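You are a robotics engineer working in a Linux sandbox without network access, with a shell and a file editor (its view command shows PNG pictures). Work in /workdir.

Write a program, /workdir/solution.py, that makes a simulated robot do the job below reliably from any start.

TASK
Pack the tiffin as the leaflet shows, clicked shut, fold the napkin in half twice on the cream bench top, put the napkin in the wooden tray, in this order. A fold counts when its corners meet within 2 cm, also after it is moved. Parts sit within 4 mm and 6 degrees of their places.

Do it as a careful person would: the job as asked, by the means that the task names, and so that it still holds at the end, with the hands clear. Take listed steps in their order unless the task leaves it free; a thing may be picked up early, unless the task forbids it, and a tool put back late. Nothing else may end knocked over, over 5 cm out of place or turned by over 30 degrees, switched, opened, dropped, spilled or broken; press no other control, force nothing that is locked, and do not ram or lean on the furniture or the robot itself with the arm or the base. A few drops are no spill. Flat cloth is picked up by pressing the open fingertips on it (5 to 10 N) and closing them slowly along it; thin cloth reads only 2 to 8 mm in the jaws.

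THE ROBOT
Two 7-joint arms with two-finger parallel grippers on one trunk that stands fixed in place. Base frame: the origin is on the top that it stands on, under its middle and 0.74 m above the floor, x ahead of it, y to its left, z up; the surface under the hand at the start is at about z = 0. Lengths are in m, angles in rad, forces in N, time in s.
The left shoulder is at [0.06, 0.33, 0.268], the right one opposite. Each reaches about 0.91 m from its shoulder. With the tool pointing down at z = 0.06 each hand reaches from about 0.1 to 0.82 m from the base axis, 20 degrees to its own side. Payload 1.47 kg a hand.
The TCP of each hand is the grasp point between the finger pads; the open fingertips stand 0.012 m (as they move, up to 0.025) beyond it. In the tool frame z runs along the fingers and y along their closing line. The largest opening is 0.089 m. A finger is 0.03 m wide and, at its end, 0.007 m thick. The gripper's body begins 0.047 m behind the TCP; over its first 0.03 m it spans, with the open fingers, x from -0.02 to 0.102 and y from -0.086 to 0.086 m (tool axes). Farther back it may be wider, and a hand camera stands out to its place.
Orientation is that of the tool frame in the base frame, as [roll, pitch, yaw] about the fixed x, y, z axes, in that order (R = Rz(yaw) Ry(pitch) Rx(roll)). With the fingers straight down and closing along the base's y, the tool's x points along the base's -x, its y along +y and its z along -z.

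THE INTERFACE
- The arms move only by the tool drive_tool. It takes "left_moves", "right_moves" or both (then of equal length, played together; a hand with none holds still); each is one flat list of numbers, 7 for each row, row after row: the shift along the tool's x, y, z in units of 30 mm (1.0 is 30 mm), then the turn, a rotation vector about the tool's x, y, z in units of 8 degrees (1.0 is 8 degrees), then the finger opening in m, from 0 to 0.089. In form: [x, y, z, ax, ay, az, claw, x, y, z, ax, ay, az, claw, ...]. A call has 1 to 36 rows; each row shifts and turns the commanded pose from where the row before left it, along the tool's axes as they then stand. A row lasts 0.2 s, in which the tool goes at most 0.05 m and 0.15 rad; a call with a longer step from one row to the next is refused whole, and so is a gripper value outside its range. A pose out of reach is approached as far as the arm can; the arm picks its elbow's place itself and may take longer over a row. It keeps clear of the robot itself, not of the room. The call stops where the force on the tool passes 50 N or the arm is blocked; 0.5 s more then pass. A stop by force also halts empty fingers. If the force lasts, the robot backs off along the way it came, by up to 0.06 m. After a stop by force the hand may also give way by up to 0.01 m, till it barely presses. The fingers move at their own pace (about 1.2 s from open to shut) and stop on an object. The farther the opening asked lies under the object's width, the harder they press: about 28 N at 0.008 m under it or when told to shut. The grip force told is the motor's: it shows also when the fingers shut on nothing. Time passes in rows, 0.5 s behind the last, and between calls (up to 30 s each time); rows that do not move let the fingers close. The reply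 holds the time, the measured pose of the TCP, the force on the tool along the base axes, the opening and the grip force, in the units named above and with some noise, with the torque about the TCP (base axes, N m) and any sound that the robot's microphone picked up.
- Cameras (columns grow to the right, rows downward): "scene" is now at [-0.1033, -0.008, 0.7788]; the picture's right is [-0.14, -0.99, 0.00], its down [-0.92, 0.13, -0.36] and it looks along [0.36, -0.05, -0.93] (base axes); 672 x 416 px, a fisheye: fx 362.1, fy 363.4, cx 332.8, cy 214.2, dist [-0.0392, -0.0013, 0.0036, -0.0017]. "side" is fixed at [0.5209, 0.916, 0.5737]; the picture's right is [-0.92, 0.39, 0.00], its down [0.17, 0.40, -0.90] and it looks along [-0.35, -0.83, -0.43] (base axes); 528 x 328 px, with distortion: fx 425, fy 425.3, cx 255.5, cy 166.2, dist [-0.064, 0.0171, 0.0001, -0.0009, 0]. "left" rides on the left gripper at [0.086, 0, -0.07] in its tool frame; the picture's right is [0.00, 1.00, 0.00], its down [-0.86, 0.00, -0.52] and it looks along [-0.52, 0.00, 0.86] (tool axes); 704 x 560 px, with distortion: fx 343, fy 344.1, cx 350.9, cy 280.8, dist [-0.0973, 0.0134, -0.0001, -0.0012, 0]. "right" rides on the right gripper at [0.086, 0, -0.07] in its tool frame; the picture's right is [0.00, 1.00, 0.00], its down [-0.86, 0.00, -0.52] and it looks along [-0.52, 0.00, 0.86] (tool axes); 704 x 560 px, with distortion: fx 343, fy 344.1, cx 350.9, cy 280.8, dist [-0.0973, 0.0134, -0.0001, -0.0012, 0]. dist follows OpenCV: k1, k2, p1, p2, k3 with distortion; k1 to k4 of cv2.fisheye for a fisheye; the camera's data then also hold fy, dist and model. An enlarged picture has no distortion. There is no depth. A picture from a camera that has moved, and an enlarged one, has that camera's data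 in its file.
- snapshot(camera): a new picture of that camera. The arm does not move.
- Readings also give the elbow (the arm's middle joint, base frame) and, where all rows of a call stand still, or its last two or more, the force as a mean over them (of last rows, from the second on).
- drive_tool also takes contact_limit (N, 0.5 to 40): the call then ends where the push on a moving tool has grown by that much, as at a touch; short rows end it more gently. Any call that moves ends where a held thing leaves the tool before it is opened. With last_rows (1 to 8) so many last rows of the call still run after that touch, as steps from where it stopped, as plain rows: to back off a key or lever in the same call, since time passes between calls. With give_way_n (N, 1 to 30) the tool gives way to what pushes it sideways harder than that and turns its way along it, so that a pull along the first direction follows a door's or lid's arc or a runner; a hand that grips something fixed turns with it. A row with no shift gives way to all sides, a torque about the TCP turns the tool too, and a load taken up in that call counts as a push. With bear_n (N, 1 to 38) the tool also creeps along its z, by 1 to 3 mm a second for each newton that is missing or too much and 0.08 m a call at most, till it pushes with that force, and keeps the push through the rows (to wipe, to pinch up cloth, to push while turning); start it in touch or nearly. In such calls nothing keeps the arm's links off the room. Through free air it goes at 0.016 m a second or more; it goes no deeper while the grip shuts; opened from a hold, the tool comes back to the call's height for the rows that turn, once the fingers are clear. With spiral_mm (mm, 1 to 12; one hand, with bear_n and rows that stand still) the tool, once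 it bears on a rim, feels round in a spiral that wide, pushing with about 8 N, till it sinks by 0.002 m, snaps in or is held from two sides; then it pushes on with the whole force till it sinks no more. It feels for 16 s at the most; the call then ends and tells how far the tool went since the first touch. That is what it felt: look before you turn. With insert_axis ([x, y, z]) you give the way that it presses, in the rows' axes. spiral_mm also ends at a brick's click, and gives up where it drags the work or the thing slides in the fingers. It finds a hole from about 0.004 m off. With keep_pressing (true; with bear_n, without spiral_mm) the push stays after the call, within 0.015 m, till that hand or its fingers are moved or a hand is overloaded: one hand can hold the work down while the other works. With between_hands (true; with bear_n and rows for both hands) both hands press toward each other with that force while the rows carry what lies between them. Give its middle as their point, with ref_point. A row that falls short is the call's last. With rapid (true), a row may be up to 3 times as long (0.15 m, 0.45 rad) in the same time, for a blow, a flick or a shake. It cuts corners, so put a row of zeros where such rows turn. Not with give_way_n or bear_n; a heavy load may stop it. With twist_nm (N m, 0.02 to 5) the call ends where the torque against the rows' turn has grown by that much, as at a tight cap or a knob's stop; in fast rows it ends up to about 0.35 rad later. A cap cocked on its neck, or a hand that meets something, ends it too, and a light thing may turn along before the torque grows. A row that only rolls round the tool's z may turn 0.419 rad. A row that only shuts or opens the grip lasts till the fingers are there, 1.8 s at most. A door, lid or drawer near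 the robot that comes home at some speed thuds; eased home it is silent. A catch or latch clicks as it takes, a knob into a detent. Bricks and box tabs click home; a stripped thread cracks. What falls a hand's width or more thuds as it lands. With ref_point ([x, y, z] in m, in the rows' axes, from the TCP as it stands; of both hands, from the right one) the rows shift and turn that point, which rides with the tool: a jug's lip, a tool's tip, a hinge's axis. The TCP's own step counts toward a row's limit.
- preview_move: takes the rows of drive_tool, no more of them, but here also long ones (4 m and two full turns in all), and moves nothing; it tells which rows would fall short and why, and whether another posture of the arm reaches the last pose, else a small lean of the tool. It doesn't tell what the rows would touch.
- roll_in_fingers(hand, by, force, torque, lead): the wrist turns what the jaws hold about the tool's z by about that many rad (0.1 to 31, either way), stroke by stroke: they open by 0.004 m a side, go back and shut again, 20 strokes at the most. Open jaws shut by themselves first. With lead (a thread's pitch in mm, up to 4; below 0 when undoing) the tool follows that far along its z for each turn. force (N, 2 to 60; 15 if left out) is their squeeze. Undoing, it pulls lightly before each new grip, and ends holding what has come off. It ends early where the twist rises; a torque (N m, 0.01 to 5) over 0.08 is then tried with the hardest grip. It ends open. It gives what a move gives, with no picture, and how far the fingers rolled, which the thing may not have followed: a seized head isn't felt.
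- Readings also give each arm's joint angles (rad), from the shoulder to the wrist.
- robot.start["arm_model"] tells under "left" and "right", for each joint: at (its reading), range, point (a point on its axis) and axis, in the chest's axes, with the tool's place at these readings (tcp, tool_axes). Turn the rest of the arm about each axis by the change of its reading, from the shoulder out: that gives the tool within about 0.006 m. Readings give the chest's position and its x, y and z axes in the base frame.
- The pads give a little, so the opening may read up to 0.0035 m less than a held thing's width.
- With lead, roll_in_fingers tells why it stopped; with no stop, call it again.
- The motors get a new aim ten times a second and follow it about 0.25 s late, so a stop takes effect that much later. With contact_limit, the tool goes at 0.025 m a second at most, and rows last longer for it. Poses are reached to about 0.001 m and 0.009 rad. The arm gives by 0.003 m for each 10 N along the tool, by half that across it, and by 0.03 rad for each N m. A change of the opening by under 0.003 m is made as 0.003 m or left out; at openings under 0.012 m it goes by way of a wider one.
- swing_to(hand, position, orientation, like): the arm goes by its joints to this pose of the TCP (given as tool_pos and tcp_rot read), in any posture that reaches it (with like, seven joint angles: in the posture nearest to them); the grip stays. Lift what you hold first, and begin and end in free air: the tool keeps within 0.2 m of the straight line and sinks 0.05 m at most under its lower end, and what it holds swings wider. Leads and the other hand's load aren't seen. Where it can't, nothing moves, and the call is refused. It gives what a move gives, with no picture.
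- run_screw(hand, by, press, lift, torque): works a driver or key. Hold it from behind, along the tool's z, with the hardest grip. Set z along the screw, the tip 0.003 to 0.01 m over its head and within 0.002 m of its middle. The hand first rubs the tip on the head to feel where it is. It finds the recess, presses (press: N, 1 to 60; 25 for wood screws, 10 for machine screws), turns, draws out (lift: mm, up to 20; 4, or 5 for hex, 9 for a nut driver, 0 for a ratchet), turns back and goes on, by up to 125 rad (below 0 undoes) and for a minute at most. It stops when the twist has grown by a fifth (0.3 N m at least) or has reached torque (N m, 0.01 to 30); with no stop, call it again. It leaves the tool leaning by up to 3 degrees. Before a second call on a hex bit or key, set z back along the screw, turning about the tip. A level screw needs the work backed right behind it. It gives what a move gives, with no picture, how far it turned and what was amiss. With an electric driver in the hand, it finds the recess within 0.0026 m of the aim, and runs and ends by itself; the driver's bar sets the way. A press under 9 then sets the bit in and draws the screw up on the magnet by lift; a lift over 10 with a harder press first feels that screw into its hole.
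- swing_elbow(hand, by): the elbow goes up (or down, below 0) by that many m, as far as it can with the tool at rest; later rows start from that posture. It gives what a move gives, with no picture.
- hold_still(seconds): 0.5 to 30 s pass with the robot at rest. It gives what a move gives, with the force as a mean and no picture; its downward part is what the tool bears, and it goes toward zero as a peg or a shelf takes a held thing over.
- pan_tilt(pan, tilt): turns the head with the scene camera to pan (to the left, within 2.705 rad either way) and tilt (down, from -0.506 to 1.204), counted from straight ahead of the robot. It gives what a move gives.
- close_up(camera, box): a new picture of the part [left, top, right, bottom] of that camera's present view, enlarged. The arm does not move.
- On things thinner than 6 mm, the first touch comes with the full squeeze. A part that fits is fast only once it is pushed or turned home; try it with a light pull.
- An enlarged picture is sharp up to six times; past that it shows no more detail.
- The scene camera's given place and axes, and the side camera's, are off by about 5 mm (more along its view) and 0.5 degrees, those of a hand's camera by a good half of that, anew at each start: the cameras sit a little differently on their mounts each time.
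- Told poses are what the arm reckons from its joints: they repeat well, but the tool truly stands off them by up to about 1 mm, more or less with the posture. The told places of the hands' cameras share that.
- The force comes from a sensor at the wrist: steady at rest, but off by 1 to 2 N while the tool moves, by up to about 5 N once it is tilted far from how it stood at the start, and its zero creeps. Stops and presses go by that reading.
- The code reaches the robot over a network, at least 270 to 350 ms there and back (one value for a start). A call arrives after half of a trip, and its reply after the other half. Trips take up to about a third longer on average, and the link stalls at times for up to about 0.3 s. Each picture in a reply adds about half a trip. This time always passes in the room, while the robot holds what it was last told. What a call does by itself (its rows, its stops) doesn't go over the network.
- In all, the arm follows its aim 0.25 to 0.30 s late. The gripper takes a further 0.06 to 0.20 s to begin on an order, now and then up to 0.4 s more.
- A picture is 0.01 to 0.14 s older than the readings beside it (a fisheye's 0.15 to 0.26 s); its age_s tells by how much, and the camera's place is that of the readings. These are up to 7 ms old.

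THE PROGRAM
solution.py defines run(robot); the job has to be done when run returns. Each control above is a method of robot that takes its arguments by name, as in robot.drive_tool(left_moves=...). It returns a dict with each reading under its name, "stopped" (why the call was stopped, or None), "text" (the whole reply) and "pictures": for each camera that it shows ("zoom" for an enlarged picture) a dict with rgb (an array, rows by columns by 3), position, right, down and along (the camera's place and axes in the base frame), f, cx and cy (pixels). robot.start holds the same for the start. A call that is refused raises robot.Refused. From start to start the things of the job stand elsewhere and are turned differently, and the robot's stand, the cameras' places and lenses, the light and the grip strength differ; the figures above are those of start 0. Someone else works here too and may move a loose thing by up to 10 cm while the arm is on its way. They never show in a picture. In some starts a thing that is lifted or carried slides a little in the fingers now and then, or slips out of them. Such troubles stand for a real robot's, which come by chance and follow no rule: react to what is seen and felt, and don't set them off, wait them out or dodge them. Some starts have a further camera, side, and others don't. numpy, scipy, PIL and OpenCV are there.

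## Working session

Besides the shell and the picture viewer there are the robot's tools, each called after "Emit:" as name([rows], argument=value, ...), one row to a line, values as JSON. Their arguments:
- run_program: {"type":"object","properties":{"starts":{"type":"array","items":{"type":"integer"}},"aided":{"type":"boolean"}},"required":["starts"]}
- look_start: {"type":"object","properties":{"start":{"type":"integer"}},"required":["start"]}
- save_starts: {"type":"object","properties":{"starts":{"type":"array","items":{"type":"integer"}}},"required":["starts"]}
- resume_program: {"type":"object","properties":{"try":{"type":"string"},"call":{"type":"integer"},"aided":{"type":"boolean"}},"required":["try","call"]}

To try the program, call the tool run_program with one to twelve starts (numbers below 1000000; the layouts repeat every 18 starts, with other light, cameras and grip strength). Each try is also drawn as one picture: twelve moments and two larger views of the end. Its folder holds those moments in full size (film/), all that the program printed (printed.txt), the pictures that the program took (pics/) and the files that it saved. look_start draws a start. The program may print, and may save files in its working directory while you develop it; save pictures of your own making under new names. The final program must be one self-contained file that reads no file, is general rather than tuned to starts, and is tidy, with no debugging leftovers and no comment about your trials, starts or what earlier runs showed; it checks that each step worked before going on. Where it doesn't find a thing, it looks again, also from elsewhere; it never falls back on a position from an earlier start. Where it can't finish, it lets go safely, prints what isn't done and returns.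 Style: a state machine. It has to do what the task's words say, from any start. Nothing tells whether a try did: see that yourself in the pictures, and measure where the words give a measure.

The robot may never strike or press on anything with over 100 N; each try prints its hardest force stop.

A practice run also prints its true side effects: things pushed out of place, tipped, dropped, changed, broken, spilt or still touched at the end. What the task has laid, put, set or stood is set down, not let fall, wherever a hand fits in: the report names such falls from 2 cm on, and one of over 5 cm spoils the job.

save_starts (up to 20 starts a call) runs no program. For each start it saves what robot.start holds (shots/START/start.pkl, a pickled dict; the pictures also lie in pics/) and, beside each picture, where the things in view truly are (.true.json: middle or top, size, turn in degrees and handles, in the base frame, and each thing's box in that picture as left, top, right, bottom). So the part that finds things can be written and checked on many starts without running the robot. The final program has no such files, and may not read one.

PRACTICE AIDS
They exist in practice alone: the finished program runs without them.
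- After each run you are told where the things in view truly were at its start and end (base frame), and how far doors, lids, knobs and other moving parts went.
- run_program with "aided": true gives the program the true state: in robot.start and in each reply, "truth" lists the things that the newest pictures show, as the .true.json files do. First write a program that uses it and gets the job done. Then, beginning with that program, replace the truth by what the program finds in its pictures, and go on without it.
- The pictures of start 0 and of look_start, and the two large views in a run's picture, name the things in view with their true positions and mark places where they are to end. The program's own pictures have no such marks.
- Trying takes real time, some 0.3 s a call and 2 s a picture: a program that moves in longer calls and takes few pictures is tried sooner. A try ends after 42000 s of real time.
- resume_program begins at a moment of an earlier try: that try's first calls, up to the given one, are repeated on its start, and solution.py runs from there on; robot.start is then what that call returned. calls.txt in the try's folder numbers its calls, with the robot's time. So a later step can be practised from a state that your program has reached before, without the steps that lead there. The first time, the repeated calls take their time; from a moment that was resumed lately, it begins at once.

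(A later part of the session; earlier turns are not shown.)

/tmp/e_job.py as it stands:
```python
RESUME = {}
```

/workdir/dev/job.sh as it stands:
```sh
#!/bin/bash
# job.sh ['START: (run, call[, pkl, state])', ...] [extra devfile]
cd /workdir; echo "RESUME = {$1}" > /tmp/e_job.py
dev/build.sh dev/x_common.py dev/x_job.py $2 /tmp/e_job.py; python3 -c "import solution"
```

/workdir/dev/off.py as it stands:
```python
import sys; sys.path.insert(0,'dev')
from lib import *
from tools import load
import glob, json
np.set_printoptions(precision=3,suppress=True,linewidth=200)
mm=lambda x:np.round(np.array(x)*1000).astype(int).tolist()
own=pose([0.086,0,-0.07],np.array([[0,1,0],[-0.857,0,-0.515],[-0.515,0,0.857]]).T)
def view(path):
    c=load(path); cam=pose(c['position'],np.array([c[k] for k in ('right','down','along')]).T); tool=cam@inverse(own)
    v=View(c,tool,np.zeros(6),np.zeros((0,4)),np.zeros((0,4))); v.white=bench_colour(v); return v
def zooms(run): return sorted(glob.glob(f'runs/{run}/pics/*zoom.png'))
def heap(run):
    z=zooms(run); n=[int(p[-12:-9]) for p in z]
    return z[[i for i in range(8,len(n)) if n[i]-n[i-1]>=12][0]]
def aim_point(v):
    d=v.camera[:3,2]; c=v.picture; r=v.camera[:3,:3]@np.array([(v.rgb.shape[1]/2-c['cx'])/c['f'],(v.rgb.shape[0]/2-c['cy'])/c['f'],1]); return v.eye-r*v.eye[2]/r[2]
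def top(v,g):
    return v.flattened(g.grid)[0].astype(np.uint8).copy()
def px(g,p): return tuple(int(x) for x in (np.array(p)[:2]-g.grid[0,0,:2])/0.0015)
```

```bash
cd /workdir; cat src/60_napkin.py
```

```text
# ------------------------------------------------------ folding the napkin
# Both hands lift the cloth by a line across it and trail it down onto the bench: near a hem to spread
# it, and in the middle to fold it. A hem's frame lies in its middle, with x across the cloth. A pin is
# the place between the fingertips, with x out toward the hem. Ways are rows of (across, height, roll).

CORNERS = upright((0, -SIDE / 2), 0), upright((0, SIDE / 2), -np.pi / 2)
MIDLINE = upright((SIDE / 4, 0), np.pi / 2)    # of the napkin folded once, from its hem
SIDES = (-1, -1), (1, 1), (1, -1)    # where the hands' cameras may be
HALF, NIP, SPREAD_DEPTH, FOLD_DEPTH = 0.128, 0.032, 0.048, 0.15
STRIP_HALF, STRIP_NIP = 0.054, 0.062
SPLAYS = np.array([(0.2, 0.2), (0.1, 0.3), (0.3, 0.1), (0, 0.4), (0.4, 0), (0.3, 0.3)])
TIP_DEPTH, TIP_NIP = 0.028, 0.042
HANG = -0.06, 0.3
SPREAD = [HANG, (-0.06, 0.26), (0.215, 0.05)]
FIRST_FOLD = [(-0.02, 0.2), (0.02, 0.15), (-0.125, 0.03), (-0.148, 0.008)]
END_PINCH = -0.0815
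FOLD_OVER = [(END_PINCH, 0.015), (END_PINCH + 0.014, 0.04), (-0.025, 0.057), (0.02, 0.057)]
LANDING, TOWARD_HEM = [(0.058, 0.04), (0.0815, 0.012)], 0.005
STROKES, STROKE_ROLL, DRAW_BACK = (0.0415, 0.08), 1 * DEG, 0.06
ALL_ROUND = np.arange(0, 360, 30) * DEG
INTO_TRAY = [((0, -0.025, 0.055), 20 * DEG), ((0.035, 0.02, 0.045), 36 * DEG), ((0.064, 0.06, 0.03), 42 * DEG)]


def pin_on(hem, across, height=0.0, roll=0.0, aside=0.0):
    return hem @ upright(vector(across, aside, height), np.pi) @ turn(Y, roll)


def hem_at(corner, index):
    """The hem that has this as its first or second corner."""
    return raised(corner.pose, -corner.pose[2, 3]) @ inverse(CORNERS[index])


def pin_at(corner, index, depth):
    """Where to pinch the edge that runs off a hem's first or second corner."""
    return pin_on(hem_at(corner, index), depth, aside=(2 * index - 1) * HALF)


def jaws(pin, side, width=0.0, height=0.0, roll=0.0, lag=0.0):
    """The tool pose with the fingertips along the pin's x; with a lag of 1 the inner one is on the pin."""
    frame = raised(pin, height) @ turn(Y, roll) @ shift(vector(lag * width / 2, 0))
    return by_tips(frame @ pointing(side * np.pi / 2), width)


def eased(arm, pin):
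    """The pin leaning toward a far shoulder and away from the other arm's column; level on the bench."""
    point = place_of(pin)
    inward, off = (arm.shoulder - point) * [1, 1, 0], (point - arm.shoulder * [1, -1, 0]) * [1, 1, 0]
    lean = (unit(inward) * np.clip(3 * (norm(inward) - 0.45), 0, 0.6)[..., None]
            + unit(off) * np.clip(3 * (0.24 - norm(off)), 0, 0.25)[..., None])
    return shift(point) @ spin(np.cross(Z, lean) * np.clip(point[..., 2:] / 0.05 - 0.3, 0, 1)) @ turn_of(pin)


def strip_holds(line, along, splays):
    """Each hand's pin and side on the strip: close together and leaning apart, with the cameras outward."""
    return [(pin_on(line, along, aside=end * STRIP_HALF) @ turn(X, end * splay), -end)
            for end, splay in zip((-1, 1), splays)]


def over_strip(line, sense, points, splays, width=0.0, lag=0, roll=0.0):
    """Both arms' ways along the points, which count from the strip's middle in the sense of the fold."""
    poses = [[jaws(*hold, width, height, sense * roll, sense * lag)
              for hold in strip_holds(line, sense * along, splays)] for along, height in points]
    return [list(way) for way in zip(*poses)]


def chained(*ways):
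    return [sum(some, []) for some in zip(*ways)]


def fold_over(line, sense, splays):
    """Both arms' ways through the whole second fold."""
    return chained(over_strip(line, sense, [(END_PINCH, 0.2), (END_PINCH, 0)], splays, STRIP_NIP, 1),
                   over_strip(line, sense, [LANDING[-1], (LANDING[-1][0], 0.05)], splays))


class Folder:
    """Spreads the napkin, folds it and carries it."""

    def __init__(self, mover, eyes):
        self.mover, self.eyes, self.room = mover, eyes, mover.room
        self.middle = self.site = self.sides = self.half = None
        self.hem = self.tops = self.sense = self.quarter = None

    # Looking

    def look_down(self, point, radius, distance, height=0.002):
        arm = self.mover.left if point[1] > 0.08 else self.mover.right
        return Gingham(self.eyes.look_at(arm, point * [1, 1, 0], radius, distance), point, radius, height)

    def inspect(self):
        """Looks for the napkin till it lies in the middle of a picture. Gives that."""
        stations = [blend(self.room.tray, self.room.board, share)[:3, 3] for share in (0.35, 0.7, 0, 1)]
        for _ in range(7):
            if self.middle is None and stations:
                self.middle = stations.pop(0)
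            if self.middle is not None:
                gingham, old = self.look_down(self.middle, 0.27, 0.42), self.middle
                cloth = gingham.cloth()
                self.middle = cloth.mean(0) if len(cloth) > 3000 else None
                if self.middle is not None and norm(self.middle - old) < 0.07:
                    return gingham
        raise Setback('the napkin is not to be seen')

    def sight(self, arm, corner, origin):
        """The corner once more, by the stripes of a square that the hand's camera has below it."""
        middle = apply(corner.pose, (*np.add(origin, 0.03), 0))
        seen = Gingham(self.eyes.close_up(arm.name, middle, 0.06), middle, 0.08).face(corner.pose, corner.hems, origin)
        self.note('sight', round(float(seen.score), 2), mm(apply(inverse(corner.pose) @ seen.pose, (*origin, 0))[:2] - origin))
        if seen.score < 0.25:
            raise Setback('the napkin no longer lies as it did')
        return seen

    def flat_pair(self, gingham):
        """The two corners of a hem, if the napkin lies flat from there to beyond its middle."""
        for pair in gingham.pairs():
            span = place_of(pair[1].pose - pair[0].pose)
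            if abs(norm(span) - SIDE + 0.01) < 0.025:
                scores = [gingham.face(corner.pose, corner.hems, origin).score for corner, origin in zip(pair, MIDWAY)]
                self.note('pair', mm(norm(span)), round(heading(span) / DEG), np.round([c.score for c in pair] + scores, 2))
                if min(scores) > 0.45:
                    return pair
        return None

    def check_strip(self):
        """Sees that the halves lie on each other, and at which end the lower one stands out."""
        gingham = self.look_down(apply(self.hem, SIDE / 4 * X), 0.2, 0.41, 0.003)
        box, size = gingham.box(self.hem)
        self.tops = [gingham.face(box @ shift(-SIDE / 4 * X) @ frame, top.hems)
                     for frame, top in zip(CORNERS, self.tops)]
        first, second = (place_of(top.pose) * [1, 1, 0] for top in self.tops)
        self.hem = upright((first + second) / 2, heading(second - first) - np.pi / 2)
        across, along = np.array([gingham.overhang(self.tops[0]), gingham.overhang(self.tops[1])[::-1]]).T
        width = size[0] - max(across.max(), 0)
        self.note('strip', mm(size), mm(norm(second - first)), 'across', mm(across), 'along', mm(along), np.round([top.score for top in self.tops], 2))
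        if (min(top.score for top in self.tops) < 0.4 or abs(norm(second - first) - SIDE) > 0.012
                or max(*across, *along) > 0.016 or abs(width - SIDE / 2) > 0.012):
            raise Setback('the corners of the first fold do not meet')
        self.sense = -1 if along[1] > along[0] + 0.004 else 1

    def check_quarter(self, height):
        """Sees that all four corners lie together. Gives the points that the napkin covers."""
        gingham = self.look_down(place_of(self.quarter), 0.15, 0.33, height + 0.004)
        box, size = gingham.box(self.quarter)
        index = int(self.sense > 0)
        top = gingham.face(box @ inverse(self.quarter_of(MIDLINE)) @ CORNERS[index], self.tops[index].opposite().hems)
        beyond = gingham.overhang(top)[::2 * index - 1]
        x, y, _ = local(box, gingham.cloth())
        crease = np.sort(np.r_[x[abs(y) < 0.025], [0] * 8])[-8]
        self.quarter = upright(place_of(box) * [1, 1, 0], yaw_of(box)) @ shift((crease - SIDE / 4) * X)
        self.note('quarter', mm(size), 'beyond', mm(beyond), 'top', mm(size - np.maximum(beyond, 0)), round(float(top.score), 2))
        if top.score < 0.2 or beyond.max() > 0.016 or abs(size - np.maximum(beyond, 0) - SIDE / 2).max() > 0.014:
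            raise Setback('the corners of the second fold do not meet')
        return gingham.cloth()

    # Planning

    def over_site(self, site, sides, points, half=HALF):
        """Both arms' ways along the points, so far to either side of the site's middle."""
        splay = np.maximum(HALF - half, 0) / 0.15
        return [[jaws(eased(arm, pin_on(site, *point, aside=end * half) @ turn(X, end * splay)), side)
                 for point in points] for arm, end, side in zip(self.mover.arms, (-1, 1), sides)]

    def over_pins(self, pins, sides, heights):
        return [[jaws(eased(arm, raised(pin, height)), side, NIP) for height in heights]
                for arm, pin, side in zip(self.mover.arms, pins, sides)]

    def roomy_sites(self, outline, yaws, count):
        """Places on the bench at which this outline has room, and how much."""
        x, y, yaw = choices(np.arange(0.14, 0.48, 0.015), self.room.tray[1, 3] + np.arange(0.1, 0.7, 0.015), yaws)
        sites = np.random.default_rng(0).permutation(upright(vector(x, y), yaw))
        sites = sites[self.room.free_top(apply(sites, outline.mean(0))) > 0.075]
        room = np.minimum(self.room.free_top(apply(sites, outline)).min(1), 0.02)
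        best = np.argsort(-room, kind='stable')[:count]
        return sites[best], room[best]

    def best_site(self, sides, points):
        """Where to lay the napkin along these points so that the next fold can follow, and the merit of that."""
        length = -SIDE / 2 if points is FIRST_FOLD else SIDE - SPREAD_DEPTH
        middle = length / 2 * X
        outline = np.vstack([rectangle(middle, half, SIDE / 2, 12)[:, :3] for half in (abs(length) / 2 + 0.012, 0.03)])
        sites, room = self.roomy_sites(outline, np.arange(-160, -30, 10) * DEG, 700)
        after = [(-SIDE / 2, 0.1)] if points is FIRST_FOLD else [(SIDE / 2, 0.008), (SIDE / 2, 0.1)]
        gaps = self.mover.plan_both(self.over_site(sites, sides, [HANG, *points, *after, HANG]), NIP)[0]
        if points is FIRST_FOLD:
            lines = sites @ turn(Z, np.pi) @ MIDLINE
            later = [self.mover.plan_both(fold_over(lines, 1, splays), STRIP_NIP)[0] for splays in SPLAYS]
            gaps = np.minimum(gaps, np.max(later, axis=0))
        awkward = 0.005 * abs(yaw_of(sites) + np.pi / 2) + 0.01 * abs(apply(sites, middle)[:, 1])
        merits = np.where((gaps > 0) & (room > 0), np.minimum(gaps, 0.02) + room + 0.02 - awkward, -1)
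        return sites[merits.argmax()], merits.max()

    def quarter_of(self, line):
        """The frame of the napkin folded over at this line, with x toward the thick crease."""
        return line @ upright(self.sense * SIDE / 4 * X, np.pi * (self.sense > 0))

    def reach_for(self, pins, merits, points, ignore=()):
        """Brings both hands over the best of these pairs of pins. Gives its number, or None if none will do."""
        mover, plans = self.mover, []
        for sides in SIDES:
            site, merit = self.best_site(sides, points)
            gaps = mover.plan_both(self.over_pins(pins, sides, [0]), NIP + 0.006, ignore)[0]
            some = np.argsort(np.where(gaps > 0, -merits - np.minimum(gaps, 0.02), np.inf))[:300]
            ways = chained(self.over_site(site, sides, [HANG]), self.over_pins(pins[:, some], sides, (0.2, 0, 0.2)),
                           self.over_site(site, sides, points[:1], np.minimum(apart(*pins[:, some]) / 2, HALF)),
                           self.over_site(site, sides, points))
            gaps, postures = mover.plan_both(ways, NIP, ignore)
            plans += [(merit + merits[i] + 3 * min(gap, 0.012), i, site, sides, posture)
                      for i, gap, posture in zip(some, gaps, postures) if gap > 0.002 and merit > 0]
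        if not plans:
            return None
        _, best, self.site, self.sides, postures = max(plans, key=lambda plan: plan[0])
        self.note('site', mm(self.site[:2, 3]), round(yaw_of(self.site) / DEG), self.sides)
        self.take_up(self.over_site(self.site, self.sides, [HANG]), postures, NIP)
        self.both(self.over_pins(pins[:, best], self.sides, [0.2, 0.12]))
        return best

    # Moving

    def take_up(self, ways, postures, width):
        """Brings both arms to where their ways begin."""
        mover = self.mover
        mover.rest(mover.left)
        mover.rows({arm: [(arm.aim, width)] * 2 for arm in mover.arms})
        for i in (1, 0):
            mover.travel(mover.arms[i], ways[i][0], postures[i])

    def follow(self, ways, **options):
        """Goes along the ways, also after cloth has slid out of the fingers: the rest of it is still laid down."""
        for _ in range(4):
            with suppress(Slipped):
                return self.mover.drive(ways, **options)
            self.note('slid', [arm.width for arm in ways])
            arm, way = next(iter(ways.items()))
            nearest = min(apart(np.array(way), arm.pose).argmin() + 1, len(way) - 1)
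            ways = {arm: way[nearest:] for arm, way in ways.items()}
        raise Setback('the napkin keeps slipping')

    def both(self, ways, **options):
        return self.follow(dict(zip(self.mover.arms, ways)), **options)

    def pinch(self, holds, width, roll=0.0, lag=0.0):
        """Bears on the cloth at each hand's pin and side, and closes the fingers along it."""
        def closing(arm):
            start = min(arm.width, width)
            widths = [start, start, *np.linspace(start, min(start, 0.012), int(width / 0.004)), 0, 0, 0]
            return [(shift(lag * (some - start) / 2 * holds[arm][0][:3, 0]) @ arm.aim, some) for some in widths]

        mover = self.mover
        mover.drive({arm: [jaws(*hold, width, height, roll, lag) for height in (0.03, 0.007)]
                     for arm, hold in holds.items()}, step=0.018)
        mover.rows({arm: [(arm.aim, width)] * 8 for arm in holds}, bear_n=8, keep_pressing=True)
        for _ in range(3):
            with suppress(Slipped):
                mover.rows({arm: closing(arm) for arm in holds}, bear_n=8)
                break
            self.note('left', [arm.width for arm in holds])
        self.follow({arm: [jaws(*hold, 0, 0.008)] * 3 for arm, hold in holds.items()})
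        self.note('w', [arm.width for arm in holds])
        if min(arm.width for arm in holds) < 0.001:
            raise Setback('the fingers closed on no cloth')

    def release(self, arms):
        """Lets the crease drop out of the fingers."""
        self.mover.rows({arm: [(arm.aim, width) for width in (0.012, 0.016, 0.016, 0.016)] for arm in arms})
        self.follow({arm: [backed(arm.aim, 0.035)] for arm in arms}, step=0.008)
        with suppress(FellShort):
            self.follow({arm: [raised(arm.aim, 0.08)] for arm in arms})

    def move_along(self, points, **options):
        return self.both(self.over_site(self.site, self.sides, points, self.half), **options)

    def trail(self, pins, points):
        """Pinches the napkin, draws it taut at the first point and lays it down along the others."""
        arms = self.mover.arms
        self.pinch(dict(zip(arms, zip(pins, self.sides))), NIP)
        self.both(self.over_pins(pins, self.sides, [0.2]), step=0.03)
        self.half = min(apart(*pins) / 2, HALF - 0.005)
        self.move_along(points[:1], step=0.03)
        self.half = HALF + 0.015
        self.move_along(points[:1], step=0.001, contact_limit=2.5)
        span = norm(np.subtract(*(apply(arm.pose, finger_length(0) * Z) for arm in arms)))
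        self.half = min(span / 2 - 0.002, HALF + 0.003)
        self.note('hang', round(span / 2, 4))
        self.move_along(points, step=0.015)
        across, *manner = points[-1]
        across += 0.012 * np.sign(across)
        ways = self.over_site(self.site, self.sides, [(across, *manner)], self.half)
        self.mover.rows({arm: [(arm.aim, 0.012), *[(way[0], NIP)] * 4] for arm, way in zip(arms, ways)})
        self.move_along([(across, 0.1, *manner[1:]), HANG])
        self.middle = apply(self.site, across / 2 * X)

    def let_down(self):
        """Lowers the hands that still hold cloth, and opens them."""
        holding = [arm for arm in self.mover.arms if arm.opening == 0 and not len(arm.load)]
        for height in (0.03, 0.06, 0.12, 0.2):
            ways = {arm: [raised(arm.aim, min(height - arm.aim[2, 3] + finger_length(0), 0))] for arm in holding}
            gaps = [self.mover.plan(arm, [arm.aim, *way], 0, posture=arm.joints)[0][0] for arm, way in ways.items()]
            if min(gaps, default=0) > 0:
                self.follow(ways, step=0.02)
                break
        for arm in holding:
            self.mover.grip(arm, NIP)

    # The steps

    def draw_clear(self, gingham):
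        """Slides the crumpled napkin off whatever it touches. Tells whether there was need to."""
        rim, corners, middle = gingham.rim(0.002), gingham.corners, gingham.cloth().mean(0) * [1, 1, 0]
        yaws, distances = choices(np.arange(0, 360, 20) * DEG, (0, 0.025, 0.04, 0.055))
        steps = shift(towards(yaws) * distances[:, None])
        room = self.room.free_top(apply(steps, rim)).min(1)
        self.note('room', mm(room[0]), mm(max(room)), len(gingham.pairs()))
        if room[0] > 0.012:
            return False
        start = upright(middle, heading(place_of(corners[0].pose) - middle) if corners else 0) @ shift(0.022 * X)
        merits = np.minimum(room, 0.035) - 0.1 * distances
        self.slide(start, steps @ start, merits, 0.085, np.array([90, -90, 70, -70, 110, -110]) * DEG)
        return True

    def by_edges(self, pair, depth, points, origins):
        """Lifts the napkin so far behind two corners and lays it down. Tells whether the hands had room for it."""
        span = place_of(pair[1].pose - pair[0].pose)
        order = 1 if abs(wrap(heading(span) + 0.3)) < np.pi / 2 else -1
        *leans, inset = choices((0, 0.2, 0.4), (0, 0.2, 0.4), (0, 0.012))
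        manners = [shift(vector(0, end * inset)) @ turn(X, end * lean) @ turn(Z, np.pi * (order < 0))
                   for end, lean in zip((-1, 1), leans)]
        pins = np.array([pin_at(corner, i, depth) @ manners[i] for i, corner in enumerate(pair)])[::order]
        best = self.reach_for(pins, -0.03 * sum(leans) - 0.5 * inset, points)
        if best is None:
            return False
        self.note('lean', leans[0][best], leans[1][best], inset[best])
        self.tops = [self.sight(*some) for some in zip(self.mover.arms[::order], pair, origins)]
        self.trail([pin_at(corner, i, depth) @ manners[i][best] for i, corner in enumerate(self.tops)][::order], points)
        self.tops = [top.opposite() if order > 0 else top for top in self.tops]
        return True

    def spread(self, gingham):
        """Hangs the napkin from two points at its edge, a little below two corners if it can, and lays it out."""
        for pair in gingham.pairs():
            if self.by_edges(pair, SPREAD_DEPTH, SPREAD, [(0.016, 0.016)] * 2):
                return
        self.note('rough')
        dice, points, corners = np.random.default_rng(len(gingham.cloth())), gingham.rim(0.02), gingham.corners
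        points = points[self.room.free_top(points, ['tray']) > 0.02]
        if not len(points):
            raise Setback('no edge of the napkin lies free')
        ends = dice.choice(points, (2, 150000))
        across = ends[1] - ends[0]
        keep = (norm(across) > 0.11) & (norm(across) < 0.32) & (abs(wrap(heading(across) + 0.5)) < 2)
        ends, across = ends[:, keep], across[keep]
        twists, leans = dice.uniform([[[-0.7]], [[-0.15]]], [[[0.7]], [[0.45]]], (2, 2, len(across)))
        pins = upright(ends, heading(across) + np.pi / 2 + twists) @ turn(X, leans * [[-1], [1]])
        deep = gingham.at(apply(pins, (SPREAD_DEPTH - 0.012) * X), gingham.mask().astype(np.float32))
        merits = np.minimum(norm(across), 0.25) + (0.02 * deep - 0.01 * twists ** 2 - 0.06 * leans ** 2).sum(0)
        for i, some in enumerate(pins):
            ideals = [pin_at(corner, i, SPREAD_DEPTH) for corner in corners]
            misses = [np.hypot(2 * apart(some, ideal), 0.1 * wrap(yaw_of(some) - yaw_of(ideal))) for ideal in ideals]
            merits -= np.min([np.full_like(merits, 0.2), *misses], axis=0)
        keep = np.argsort(-merits)[:2500]
        best = self.reach_for(pins[:, keep], merits[keep], SPREAD) if len(keep) else None
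        if best is None:
            raise Setback('the hands find no room to take the napkin')
        self.trail(pins[:, keep[best]], SPREAD)

    def first_fold(self, pair):
        """Lifts the napkin by the middles of two edges and lays it down. Tells whether the hands had room for it."""
        if not self.by_edges(pair, FOLD_DEPTH, FIRST_FOLD, MIDWAY):
            return False
        self.hem = self.site @ turn(Z, np.pi)
        return True

    def line_by(self, arm, index):
        """The strip's middle line, by the stripes at one of its ends as this hand sees them."""
        corner = Corner(self.hem @ CORNERS[index], self.tops[index].hems, 1)
        origin = (0.088 if arm is self.mover.left else 0.001), 0.001
        return hem_at(self.sight(arm, corner, origin[::1 - 2 * index]), index) @ MIDLINE

    def second_fold(self):
        """Pinches both layers at the end where the lower one stands out, and lays that end on the other."""
        mover, line, sense = self.mover, self.hem @ MIDLINE, self.sense
        gaps, postures = mover.plan_both(fold_over(line, sense, SPLAYS.T), STRIP_NIP)
        best = best_of(gaps, np.minimum(gaps, 0.008) - 0.02 * SPLAYS.max(1), 'there is no room for the second fold')
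        splays = SPLAYS[best]
        self.note('site', sense, splays, mm(gaps))
        self.take_up(fold_over(line, sense, splays), postures[best], STRIP_NIP)
        self.both(over_strip(line, sense, [(END_PINCH, 0.08)], splays, STRIP_NIP, 1))
        holds = {arm: strip_holds(self.line_by(arm, int(sense < 0)), sense * END_PINCH, splays)[i]
                 for i, arm in enumerate(mover.arms)}
        self.pinch(holds, STRIP_NIP, lag=sense)
        self.both(over_strip(line, sense, FOLD_OVER, splays), step=0.01)
        line = self.line_by(mover.right, int(sense > 0))
        self.both(over_strip(line @ shift(TOWARD_HEM * Y), sense, LANDING, splays), step=0.01)
        mover.rows({arm: [(arm.aim, width) for width in (0.012, 0.02, 0.03, 0.04, 0.04)] for arm in mover.arms})
        self.both([[raised(arm.aim, 0.03)] for arm in mover.arms], step=0.01)
        self.quarter = self.quarter_of(line @ shift(-sense * DRAW_BACK * X))
        self.middle = place_of(self.quarter)
        self.note('laid')
        self.stroke(line, splays, STROKES[0], DRAW_BACK)
        self.stroke(line, splays, STROKES[1] - DRAW_BACK, 0)
        self.both([[raised(arm.aim, 0.07)] for arm in mover.arms])

    def stroke(self, line, splays, along, back):
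        """Draws the napkin back and holds it with one finger of each hand, while the other smooths out the hem."""
        mover, over = self.mover, partial(over_strip, line, self.sense, splays=splays, lag=-1, roll=STROKE_ROLL)
        stages = [(along - some, 0) for some in np.arange(0, back + 0.001, 0.006)]
        stages += [(along - back, width) for width in (0, 0.012, *np.linspace(0.012, OPEN, 20), OPEN)]
        ways = chained(*[over([(at, 0)], width=width) for at, width in stages])
        mover.rows({arm: [(arm.aim, 0)] * 2 for arm in mover.arms})
        self.both(over([(along, 0.035), (along, 0.009)]), step=0.015)
        mover.rows({arm: [(arm.aim, 0)] * 8 for arm in mover.arms}, bear_n=4, keep_pressing=True)
        mover.rows({arm: [(shift(place_of(goal - way[0])) @ arm.aim, width) for goal, (_, width) in zip(way, stages)]
                    for arm, way in zip(mover.arms, ways)}, bear_n=4, keep_pressing=True)
        self.both([[raised(arm.aim, 0.03)] for arm in mover.arms], step=0.015)
        self.note('stroked')

    def slide(self, start, goals, merits, width, yaws):
        """Presses on the napkin and slides it to the best of these places, turning it where there is most room."""
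        mover, stops = self.mover, np.linspace(place_of(start), place_of(goals), 6)
        pivots = stops[self.room.free_top(stops).argmax(0), range(len(goals))]
        which, yaws = choices(range(len(goals)), yaws)
        swing = wrap(yaw_of(goals[which]) - yaw_of(start))
        turning = [upright(pivots[which], yaw_of(start) + share * swing) for share in (0, 0.5, 1)]
        frames = [raised(start, 0.1), start, *turning, goals[which], raised(goals[which], 0.1)]
        way = [by_tips(raised(frame, 0.003) @ pointing(yaws), width) for frame in frames]
        choice = mover.choose([way], width, merits[which], favour=0)
        if not choice:
            raise Setback('there is no way to slide the napkin')
        arm, best, posture = choice
        above, down, *onward, _ = (frames[best] for frames in way)
        self.note('slide', arm.name, mm(place_of(goals[which[best]] - start)), round(wrap(yaw_of(goals[which[best]]) - yaw_of(start)) / DEG))
        mover.rest(mover.other(arm))
        mover.grip(arm, width)
        mover.travel(arm, above, posture)
        mover.go(arm, raised(down, 0.03), raised(down, 0.008), step=0.018)
        mover.rows({arm: [(arm.aim, width)] * 10}, bear_n=4, keep_pressing=True)
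        self.middle = place_of(goals[which[best]])
        level = [raised(goal, arm.aim[2, 3] - goal[2, 3]) for goal in onward]
        mover.go(arm, *level, step=0.012, bear_n=4, keep_pressing=True)
        mover.lift(arm, 0.1)
        return which[best]

    def tip_of(self, quarter):
        """The frame of the folded napkin's closed corner, with x pointing out of it."""
        return quarter @ upright((SIDE / 4, self.sense * SIDE / 4), self.sense * np.pi / 4)

    def to_tray(self, quarter, tray, depth, side, lean, splay):
        """The pin at the closed corner, and the hand's way from there over the rim to the tray's far corner."""
        pin = self.tip_of(quarter) @ shift(-depth * X) @ turn(X, splay)
        way = [jaws(pin, side, TIP_NIP, height, lag=1) for height in (0.1, 0)]
        way += [jaws(shift(out * pin[..., :3, 0]) @ pin, side, 0, height, lean * out / 0.1)
                for out, height in ((0, 0.008), (0.04, 0.045), (0.1, 0.055))]
        way += [jaws(tray @ upright((x, self.sense * y, z), self.sense * yaw) @ turn(X, splay), side, roll=lean)
                for (x, y, z), yaw in INTO_TRAY]
        return pin, way + [backed(way[-1], 0.035)]

    def face_tray(self):
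        """Slides the folded napkin beside the tray, closed corner first. Gives the tray, as seen from there."""
        sides, distances, asides, yaws = choices(np.arange(4) * np.pi / 2, (0.148, 0.165),
                                                 (-0.045, -0.02, 0.005, 0.03), (10, -5))
        trays = self.room.tray @ turn(Z, sides)
        beside = upright(vector(-distances, self.sense * asides), self.sense * yaws * DEG)
        goals = trays @ beside @ inverse(self.tip_of(np.eye(4)))
        outline = rectangle(0 * Z, SIDE / 4, SIDE / 4, 12)[:, :3]
        room = np.minimum(self.room.free_top(apply(goals, outline)).min(1), 0.015)
        start = raised(self.quarter, -self.quarter[2, 3])
        merits = 3 * room - 0.1 * distances - 0.1 * asides + 0.0002 * yaws - 0.05 * apart(goals, start)
        best = self.slide(start, goals, merits, 0.05, ALL_ROUND)
        self.quarter = goals[best]
        return trays[best]

    def stow(self, tray, depth):
        """Sweeps the closed corner, where all layers meet, into the fingers and trails the napkin into the tray."""
        mover = self.mover
        sides, leans, splays = choices((1, -1), (0.3, 0.15, 0, -0.2), (0, 0.1, -0.1, 0.2, -0.2, 0.3, -0.3))
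        pins, way = self.to_tray(self.quarter, tray, depth, sides, leans, splays)
        choice = mover.choose([way], TIP_NIP, 0.05 * leans - 0.4 * abs(splays), favour=0)
        if not choice:
            raise Setback('there is no way to the tray')
        arm, best, posture = choice
        self.note('stow', arm.name, sides[best], leans[best], splays[best])
        mover.rest(mover.other(arm))
        mover.grip(arm, TIP_NIP)
        mover.travel(arm, way[0][best], posture)
        self.pinch({arm: (pins[best], sides[best])}, TIP_NIP, 2 * DEG, 1)
        self.note('mid')
        self.middle, self.quarter = place_of(tray), tray
        self.follow({arm: [some[best] for some in way[3:-1]]}, step=0.012)
        self.note('end')
        self.release([arm])

    def centre(self, tray):
        """Slides the napkin to the middle of the tray that it lies in."""
        tray = tray @ turn(Z, np.round(yaw_of(inverse(tray) @ self.quarter) / (np.pi / 2)) * np.pi / 2)
        start = raised(self.quarter, TRAY_FLOOR - self.quarter[2, 3])
        self.slide(start, raised(tray[None], TRAY_FLOOR), np.zeros(1), 0.05, ALL_ROUND)
        self.quarter = tray
```

```bash
cd /workdir; cat src/42_things.py src/35_eyes.py; cat dev/t71.py dev/t73.py
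```

```text
# ------------------------------------------------------ the tiffin's parts
# Each has its outline, patches of colour and balls in its own frame, and knows where to guess it in pictures.

@dataclass
class Hold:
    """Ways to hold a part: tool poses in its frame with their merits, and what the jaws read on it."""
    grasps: np.ndarray
    merits: np.ndarray
    width: float
    slack: float = 0.018
    entry: tuple = (0, 0, 0)    # how far from its place on the part the hand comes down


@dataclass(eq=False)
class Part:
    """A round part: its size and colours, where its foot belongs in the carrier, and how it is held."""
    name: str
    radius: float
    height: float
    wall: str
    top: str
    seat: np.ndarray
    tips: np.ndarray    # the middle of the fingertips that hold it
    width: float        # what the jaws read on it
    base: str = None    # the part that it is lined up with, if not the carrier
    spread, tilted = STANDING, (0.005, 0.005, 0.001, 0.06, 0.06, 1e-5)
    loose = (0.003, 0.003, 0.001, 0.03, 0.03, 1e-5)
    symmetry, beside = ROUND, None

    @property
    def is_lid(self):
        return self.name.endswith('lid')

    clicks = is_lid

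    @property
    def balls(self):
        size = min(self.height / 2, 0.008)
        around = (self.radius - size) * towards(np.linspace(0, 2 * np.pi, int(3 * self.radius / size)))
        layers = [around + z * Z for z in np.linspace(size, self.height - size, int(self.height / size / 1.5))]
        core = min(self.height / 2, self.radius)
        return np.vstack([balls_at(np.vstack(layers), size), [0, 0, core, core]])

    def tubes(self, frame):
        hollow = self.radius - 0.003 if self.tips[1] else -1
        return [tube(apply(frame, self.height * Z), self.radius, hollow)]

    def shape(self, eye):
        if self.is_lid:
            return can(eye, self.radius, 0 * Z, self.height, 0.0014)
        if self.name != 'cover':
            return can(eye, self.radius, 0.0016 * Z, self.height - 0.0016)
        return np.vstack([circle(self.radius, 0.006 * Z), can(eye, self.width / 2, 0.02 * Z, 0.006)])

    def patches(self, eye):
        around = towards(heading(eye) + np.linspace(-0.6, 0.6, 7))
        wall = np.vstack([self.radius * around + share * self.height * Z for share in (0.4, 0.65)])
        top = self.height * Z + self.radius * np.vstack([share * around for share in (-0.2, 0.2, 0.6)])
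        shows_wall = self.wall and norm(eye[:2]) - self.radius > 0.2 * eye[2]
        return [(top, self.top), (wall, self.wall)][:1 + bool(shows_wall)]

    def guesses(self, views, room, low, high):
        rim = BOARD_TOP / 2 + (0.006 if self.name == 'cover' else self.height)
        middles = distinct([middle for view in views
                            for middle in find_circles(view, low, high, rim, [self.radius], 7)])
        return [frame for middle in middles for frame in room.stances(middle, self.radius)]

    def hold(self):
        """A tin by its rim, the others across their middle."""
        sides, pitches = ((0, np.pi), (0,)) if self.tips[1] else ((0,), (0, -10, 10, -20))
        yaw, side, pitch = choices(ROUND, sides, np.array(pitches) * DEG)
        grasps = turn(Z, yaw) @ shift(self.tips) @ pointing(side, pitch)
        return Hold(by_tips(grasps, self.width), -0.03 * abs(pitch), self.width)


class Handle:
    """The origin lies in the middle of the bar's underside; x runs along the bar and z into the loop."""
    name, seat, base, is_lid, clicks = 'handle', POST_SHOULDER * Z, None, False, True
    spread = tilted = 0.005, 0.005, 0.002, 0.06, 0.06, 0.05
    loose = 0.003, 0.003, 0.003, 0.08, 0.05, 0.05
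    symmetry, beside = np.array([0, np.pi]), None
    bend = towards(np.linspace(0, np.pi / 2, 5))[:, :2] * 0.01 + (LOOP_HALF - 0.01, LOOP_TOP - 0.01)
    half = np.vstack([(LOOP_HALF, 0.018), (LOOP_HALF, 0.022), bend, np.c_[[0.02, 0.014, 0.008, 0.003], [LOOP_TOP] * 4]])
    loop = np.insert(np.vstack([half, half[::-1] * [-1, 1]]), 1, 0, axis=1)
    balls = np.vstack([balls_at(vector(np.linspace(-0.053, 0.053, 12), 0, BAR_HALF[2]), 0.009),
                       balls_at(loop, LOOP_RADIUS)])

    def tubes(self, frame):
        return [tube(ball[:3] + ball[3] * Z, ball[3], height=0.03)
                for ball in moved_balls(frame, self.balls[[0, 2, 4, 7, 9, 11, 13, 16, 19, 22, 25, 28, 31]])]

    def shape(self, eye):
        return np.vstack([block(eye, BAR_HALF[2] * Z, BAR_HALF), rod(eye, self.loop, LOOP_RADIUS)])

    def patches(self, eye):
        return [(self.balls[:12, :3], 'black'), (self.loop, 'black')]

    def guesses(self, views, room, low, high):
        """Lying or standing, also with one end on the board."""
        def pattern(x, y):
            beyond = np.maximum(abs(x) - BAR_HALF[0], abs(y) - 0.007)
            return np.where(beyond < 0, 1.0, -1.0) * ((beyond < 0) | (beyond > 0.012))

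        for view in views:
            for _, bar in find_pattern(*colour_map(view, 'black', low, high, 0.014, 0.002), pattern, 0.085,
                                       np.arange(0, 180, 5) * DEG, 2):
                for frame, posture, aside in product((bar, bar @ turn(Z, np.pi)), (LYING, np.eye(4)), (0, 0.01)):
                    ends = np.array([room.on_ground(apply(frame, (end * BAR_HALF[0], aside, 0))) for end in (-1, 1)])
                    slope = turn(Y, (ends[0, 2] - ends[1, 2]) / (2 * BAR_HALF[0]))
                    yield upright(ends.mean(0), yaw_of(frame)) @ slope @ posture

    def hold(self):
        """Standing, by the top of its loop, with the fingertips just over the bar."""
        grasps = shift(0.013 * Z) @ pointing(self.symmetry)
        return Hold(by_tips(grasps, 2 * LOOP_RADIUS), np.zeros(2), 2 * LOOP_RADIUS, 0.022)

    def by_end(self):
        """Lying, by one end of its bar."""
        end, side, lean = choices((1, -1), (0, np.pi), np.arange(-45, 46, 15) * DEG)
        tips = vector(end * 0.056, 0.0095 * abs(np.sin(lean)) - 0.0045, BAR_HALF[2])
        grasps = shift(tips) @ turn(X, -np.pi / 2) @ pointing(side, lean)
        return Hold(by_tips(grasps, 2 * BAR_HALF[2]), -0.015 * abs(lean), 2 * BAR_HALF[2], 0.016)

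    def by_legs(self):
        """Lying, across both legs of its loop, with the camera on the loop's side."""
        pitch, width = np.array([90, 84]) * DEG, 2 * (LOOP_HALF + LOOP_RADIUS)
        grasps = shift(0.028 * Z) @ pointing(-np.pi / 2, pitch) @ shift(0.004 * Z)
        return Hold(by_tips(grasps, width), np.array([0, -0.005]), width, OPEN - width, 0.005 * Z)


class Tiffin(Handle):
    """The closed tiffin, known and held by its handle."""
    name = 'carrier'

    def tubes(self, frame):
        return super().tubes(frame) + [tube(place_of(frame), 0.058)]


class Spoon:
    """The origin is the end of the stem; z runs to the bowl and x into its dome."""
    name, seat, base, is_lid, clicks = 'spoon', SLOT + 0.004 * Z, None, False, False
    spread = 0.005, 0.005, 0.0003, 0.01, 0.01, 0.2
    loose = tilted = 0.003, 0.003, 0.001, 0.05, 0.05, 0.05
    symmetry, beside = np.array([np.pi]), vector(-0.04, 0, 0.044)
    balls = np.vstack([balls_at(np.outer(np.arange(0.006, 0.08, 0.01), Z), 0.006), [0, 0, BOWL[2], 0.0135]])

    def tubes(self, frame):
        return [tube(apply(frame, 0.032 * Z), 0.015), tube(apply(frame, BOWL + 0.014 * Z), 0.014)]

    def shape(self, eye):
        rise, angles = np.linspace(0.036, 0.078, 15), np.linspace(0, 2 * np.pi, 33)
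        ray = unit((eye - BOWL) / BOWL_SIZE)
        aside = unit(np.cross(ray, Z))
        contour = BOWL_SIZE * (np.outer(np.cos(angles), aside) + np.outer(np.sin(angles), np.cross(ray, aside)))
        dome = lines(BOWL + contour, np.gradient(contour, axis=0))[contour[:, 0] > 0]
        rim = BOWL_SIZE * vector(0, np.cos(angles), np.sin(angles))
        rim = lines(BOWL + rim, np.gradient(rim, axis=0))[(eye[0] < 0) | (rim @ ray > 0)]
        stem = [lines(vector(-0.0011 * side * np.sign(eye[0] * eye[1]), side * (0.0065 - 0.019 * rise), rise), Z)
                for side in (1, -1)]
        return np.vstack([dome, rim, *stem])

    def patches(self, eye):
        return [(BOWL + 0.004 * np.array([X, X + Y, X - Y, X + Z, X - Z]), 'steel')]

    def hold(self):
        """By the flats of its stem, from the side."""
        yaw, pitch = choices((np.pi / 2, -np.pi / 2), np.array([55, 45, 65]) * DEG)
        grasps = shift(0.057 * Z) @ pointing(yaw, pitch) @ shift(0.009 * Z)
        return Hold(by_tips(grasps, 0), -0.01 * abs(pitch - 55 * DEG), 0.002, 0.016)


def tin(colour, top, level):
    return Part(colour + ' tin', TIN_RADIUS, 0.04, colour, top, (0.005 + level * TIN_PITCH) * Z,
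                vector(0, 0.0405, 0.025), 0.006)


HANDLE, TIFFIN, SPOON = Handle(), Tiffin(), Spoon()
PARTS = [tin('yellow', 'yellow', 0), tin('green', 'pale', 1), tin('red', 'pale', 2),
         Part('salt pot', 0.018, 0.036, 'blue', 'pale', SALT_RING + 0.004 * Z, 0.02 * Z, 0.036),
         Part('pickle pot', 0.018, 0.025, None, 'red', 0.081 * Z, 0.011 * Z, 0.0345, 'red tin'),
         Part('salt lid', 0.021, 0.013, None, 'blue', SALT_RING + 0.031 * Z, 0.003 * Z, 0.0416, 'salt pot'),
         Part('pickle lid', 0.021, 0.013, None, 'orange', 0.097 * Z, 0.003 * Z, 0.0416, 'pickle pot'),
         Part('cover', 0.043, 0.026, None, 'pale', 0.113 * Z, 0.016 * Z, 0.0192), HANDLE, SPOON]
NAMED = {part.name: part for part in PARTS}

def bench_colour(view):
    """The colour of the brighter, nearly colourless half of the picture."""
    colours = view.rgb[::4, ::4].reshape(-1, 3).astype(float)
    colours = colours[colours.min(1) > 0.6 * colours.max(1)]
    return np.median(colours[colours.sum(1) >= np.median(colours.sum(1))], axis=0)


class Eyes:
    """Takes pictures, and knows how each camera sits on its mount and tints what it sees."""

    def __init__(self, mover):
        self.mover = mover
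        self.mounts = {name: np.zeros(6) for name in ('left', 'right', 'scene')}
        self.whites = {}
        self.plain = {name: self.view(name, mover.robot.start['pictures'][name]) for name in ('left', 'right')}

    def carrier(self, camera):
        return {'left': self.mover.left.pose, 'right': self.mover.right.pose, 'scene': np.eye(4)}[camera]

    def view(self, camera, picture):
        arms = self.mover.left, self.mover.right
        cover = [MAST[:3]] + [arm.body()[:-len(arm.load) or None] for arm in arms]
        load = np.vstack([moved_balls(arm.pose, arm.load) for arm in arms])
        view = View(picture, self.carrier(camera), self.mounts[camera], np.vstack(cover), load)
        if camera not in self.whites:
            self.whites[camera] = bench_colour(view)
        view.white = self.whites[camera]
        return view

    def look(self, camera):
        self.plain[camera] = self.view(camera, self.mover.call('snapshot', camera=camera)['pictures'][camera])
        return self.plain[camera]

    def close_up(self, camera, point, radius):
        """An enlarged picture of the ball around this point."""
        plain = self.plain[camera]
        point = apply(plain.carrier @ inverse(self.carrier(camera)), point)
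        size = np.array(plain.rgb.shape[1::-1])
        half = np.clip(radius * plain.scale(point), 45, size.min() / 2 - 1)
        middle = np.clip(plain.project(point), half, size - half)
        box = [int(value) for value in (*(middle - half), *(middle + half))]
        return self.view(camera, self.mover.call('close_up', camera=camera, box=box)['pictures']['zoom'])

    def aim(self, arm, point, distance=0.3, lean=10 * DEG, yaw=None):
        """Brings the hand's camera over the point, and the other arm out of the way."""
        self.mover.rest(self.mover.other(arm))
        yaw = yaw_of(arm.pose) if yaw is None else yaw
        farther, aside = choices((0, 0.06, 0.12), np.arange(-180, 180, 20) * DEG)
        goals = viewing(point, yaw + aside, distance + farther, lean)
        gaps, postures = self.mover.plan(arm, [goals], arm.opening)
        ranked = np.argsort(0.01 * abs(aside) + 0.2 * farther - np.minimum(gaps, 0.02))
        for best in ranked[gaps[ranked] > 0][:12:3]:
            with suppress(Setback):
                return self.mover.travel(arm, goals[best], postures[best])
        raise Setback('the camera cannot get there')

    def look_at(self, arm, point, radius, *manner, **more):
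        self.aim(arm, point, *manner, **more)
        return self.close_up(arm.name, point, radius)
import sys; sys.path.insert(0,'dev')
from off import *
import pickle
def state(run,n):
    d=pickle.load(open(f'runs/{run}/st_{n}.pkl','rb'))
    class R: start=pickle.load(open(f'shots/{int(run.split("start")[1])%18}/start.pkl','rb'))
    m=Mover(R); e=Eyes(m); k=Scout(m,e); p=Packer(m,e,k); m.room.__dict__.update(d['room']); k.carrier,k.places,k.seated=d['carrier'],d['places'],d['seated']; p.note=k.note=m.note=print
    return d,m,e,k,p
if __name__=='__main__':
  for run,n,pics in (('126_start58',12,('013','015')),('126_start67',38,('035','038'))):
    d,m,e,k,p=state(run,n)
    print(run,mm(place_of(k.carrier)),yaw_of(k.carrier)/DEG)
    mid=place_of(k.carrier)
    for q,reach in zip(pics,(0.17,0.03)):
        v=view(f'runs/{run}/pics/{q}_zoom.png')
        low,high=mid-reach-0.07,mid+reach+0.07
        c=find_circles(v,low,high,0.006,[0.058,0.045,0.0405],25)
        print(q,[(mm(x[:2]),mm(m.room.free_top(x,['carrier']))) for x in c[:6]])
        s,me=find_carrier([v],m.room,k.outline,0,low,high); print(mm(place_of(s.pose)),yaw_of(s.pose)/DEG,me)
        gs=[Sighting(k.outline,upright(m.room.on_ground(c[0]),y),STANDING) for y in np.arange(0,360,5)*DEG]
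        print(np.round([g.scan([v],0.006,0.002) for g in gs],2))
        mid=place_of(s.pose)
import sys; sys.path.insert(0,'dev')
from off import *
import pickle
for n in (13,2,0,4,7):
    class R: start=pickle.load(open(f'shots/{n}/start.pkl','rb'))
    m=Mover(R); print(n,'right wall',m.room.right,'rest',np.round(m.resting[m.right],2),np.round(m.resting[m.left],2))
    for a in m.arms:
        a.aim=a.pose=raised(a.pose,0.1); a.joints=a.solve(a.pose[None],a.joints[None])[0][0]
    for a in (m.right,m.left):
        rise,stops,drop=next(m.routes(a,REST[a.name],m.resting[a],(),0.81))
        print(' ',a.name,np.round(a.joints,2),rise,drop,[np.round(s,2) for s in stops])
        way=np.vstack([np.linspace(p,q,6) for p,q in zip([a.joints]+stops,stops)])
        if n==13 and a is m.right:
          for j in way: b=a.body(j,OPEN); print('    ',mm(place_of(a.chain(j)[0])),'min y',mm((b[:,1]-b[:,3]).min()),'max z',mm((b[:,2]+b[:,3]).max()),'max x',mm((b[:,0]+b[:,3]).max()))
        a.joints=m.resting[a]; a.pose=REST[a.name]
```

```bash
cd /workdir; dev/job.sh; python3 dev/t73.py; head -30 runs/127_start67/log.txt; head -8 runs/127_start67/calls.txt
```

```text
13 right wall -0.44 rest [-0.61 -0.64  0.28  1.79  0.34  1.47 -0.28] [-0.39 -0.53 -0.02  1.74  0.19  1.44 -0.39]
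  right [ 0.78  0.21  0.09  1.1  -0.02  1.84 -2.28] 0.0 0.16 [array([-0.46,  0.1 ,  0.62,  0.41, -0.15,  2.13,  0.03])]
     [389, 43, 462] min y -409 max z 767 max x 452
     [437, -25, 522] min y -415 max z 826 max x 490
     [466, -103, 579] min y -419 max z 878 max x 537
     [472, -186, 632] min y -421 max z 924 max x 536
     [455, -265, 679] min y -420 max z 961 max x 511
     [420, -335, 719] min y -428 max z 989 max x 480
  left [-1.51 -0.19 -0.03  1.62 -0.01  1.71  1.6 ] 0.0 0.0 [array([-0.39, -0.53, -0.02,  1.74,  0.19,  1.44, -0.39])]
2 right wall -0.44 rest [-0.61 -0.64  0.28  1.78  0.34  1.47 -0.28] [-0.39 -0.52 -0.02  1.74  0.19  1.44 -0.39]
  right [ 0.78  0.27  0.14  1.02 -0.04  1.86 -2.24] 0.0 0.16 [array([-0.46,  0.1 ,  0.62,  0.41, -0.15,  2.13,  0.03])]
  left [-1.51 -0.2  -0.03  1.66 -0.01  1.68  1.6 ] 0.0 0.0 [array([-0.39, -0.52, -0.02,  1.74,  0.19,  1.44, -0.39])]
0 right wall -0.6096697910977507 rest [-0.61 -0.64  0.28  1.78  0.33  1.47 -0.28] [-0.39 -0.52 -0.02  1.74  0.19  1.44 -0.39]
  right [ 1.32 -0.68 -0.7   2.02 -0.42  1.67 -2.45] 0.0 0.0 [array([-0.61, -0.64,  0.28,  1.78,  0.33,  1.47, -0.28])]
  left [ 0.47 -0.1   0.03  1.72  0.    1.53 -2.64] 0.0 0.0 [array([-0.39, -0.52, -0.02,  1.74,  0.19,  1.44, -0.39])]
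4 right wall -0.451991021869729 rest [-0.61 -0.64  0.28  1.78  0.34  1.47 -0.28] [-0.39 -0.53 -0.02  1.74  0.19  1.44 -0.39]
  right [ 0.76 -0.2  -0.09  1.74 -0.02  1.6  -2.46] 0.0 0.16 [array([-0.46,  0.1 ,  0.62,  0.41, -0.16,  2.13,  0.03])]
  left [ 1.5  -0.7  -0.71  1.76 -0.47  1.91 -2.39] 0.0 0.0 [array([-0.39, -0.53, -0.02,  1.74,  0.19,  1.44, -0.39])]
7 right wall -0.44 rest [-0.61 -0.64  0.28  1.78  0.34  1.47 -0.28] [-0.39 -0.53 -0.02  1.74  0.19  1.44 -0.39]
  right [ 0.82  0.28  0.08  1.   -0.02  1.86 -2.25] 0.0 0.16 [array([-0.46,  0.1 ,  0.62,  0.41, -0.15,  2.13,  0.03])]
  left [-1.52 -0.16 -0.03  1.53 -0.    1.77  1.6 ] 0.0 0.0 [array([-0.39, -0.53, -0.02,  1.74,  0.19,  1.44, -0.39])]
0 STATE survey call 0
STOPPED 2 swing_to stopped (right hand): the force on the tool passed its limit at 143 N (the readings are from after the stop); the comman [([69, 730, 390], [0.0, 0.0, 0.0]), ([399, -311, 765], [-0.0, -0.0, -0.0])]
13 survey [0.49, 0.84, 0.53]
13 carrier 0.41
13 STATE uncover call 9
30 carrier 0.6
35 carrier 0.73
44 draw left [-6, 10, 0] -45 15
52 check ([-1, 3], 0.5) 0.61
59 grip 0.01
67 carrier 0.67
71 carrier 0.76
82 STATE calibrate call 33
98 mount [2, -1] [3, 0, -1, 1, 0, 6] [0.62, 0.69, 0.57]
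122 mount [4, -3] [4, -3, 2, 1, -2, -1] [0.77, 0.78, 0.71]
122 STATE find_parts call 50
130 find spoon [0, 1, 1] (0.7, 1.0)
141 refit board [-1, 6, -2] 0.76
141 find handle [0, -1, -2] (0.53, 0.98)
141 find cover [0, 1, 0] (0.75, 1.0)
141 find pickle lid [0, 0, -1] (0.8, 1.0)
141 find salt lid [0, 0, -1] (0.9, 1.0)
141 find pickle pot [1, 0, -1] (0.62, 1.0)
141 find salt pot [0, 1, 0] (0.84, 0.92)
141 find red tin [1, -1, 0] (0.87, 0.95)
141 find green tin [1, 0, 0] (0.79, 1.0)
141 find yellow tin [0, -1, 0] (0.84, 1.0)
141 STATE pack call 60
141 plan left -30 [-0.6  0.2 -0.   2.1 -0.   0.9 -1.1]
153 confirm yellow tin [-1, 0, 0] (0.77, 0.8)
1 1.6 s drive_tool
2 4.9 s swing_to
3 7.2 s swing_to
4 8.5 s drive_tool
5 11.9 s swing_to
6 13.3 s pan_tilt
7 13.6 s snapshot
8 14.2 s snapshot
```

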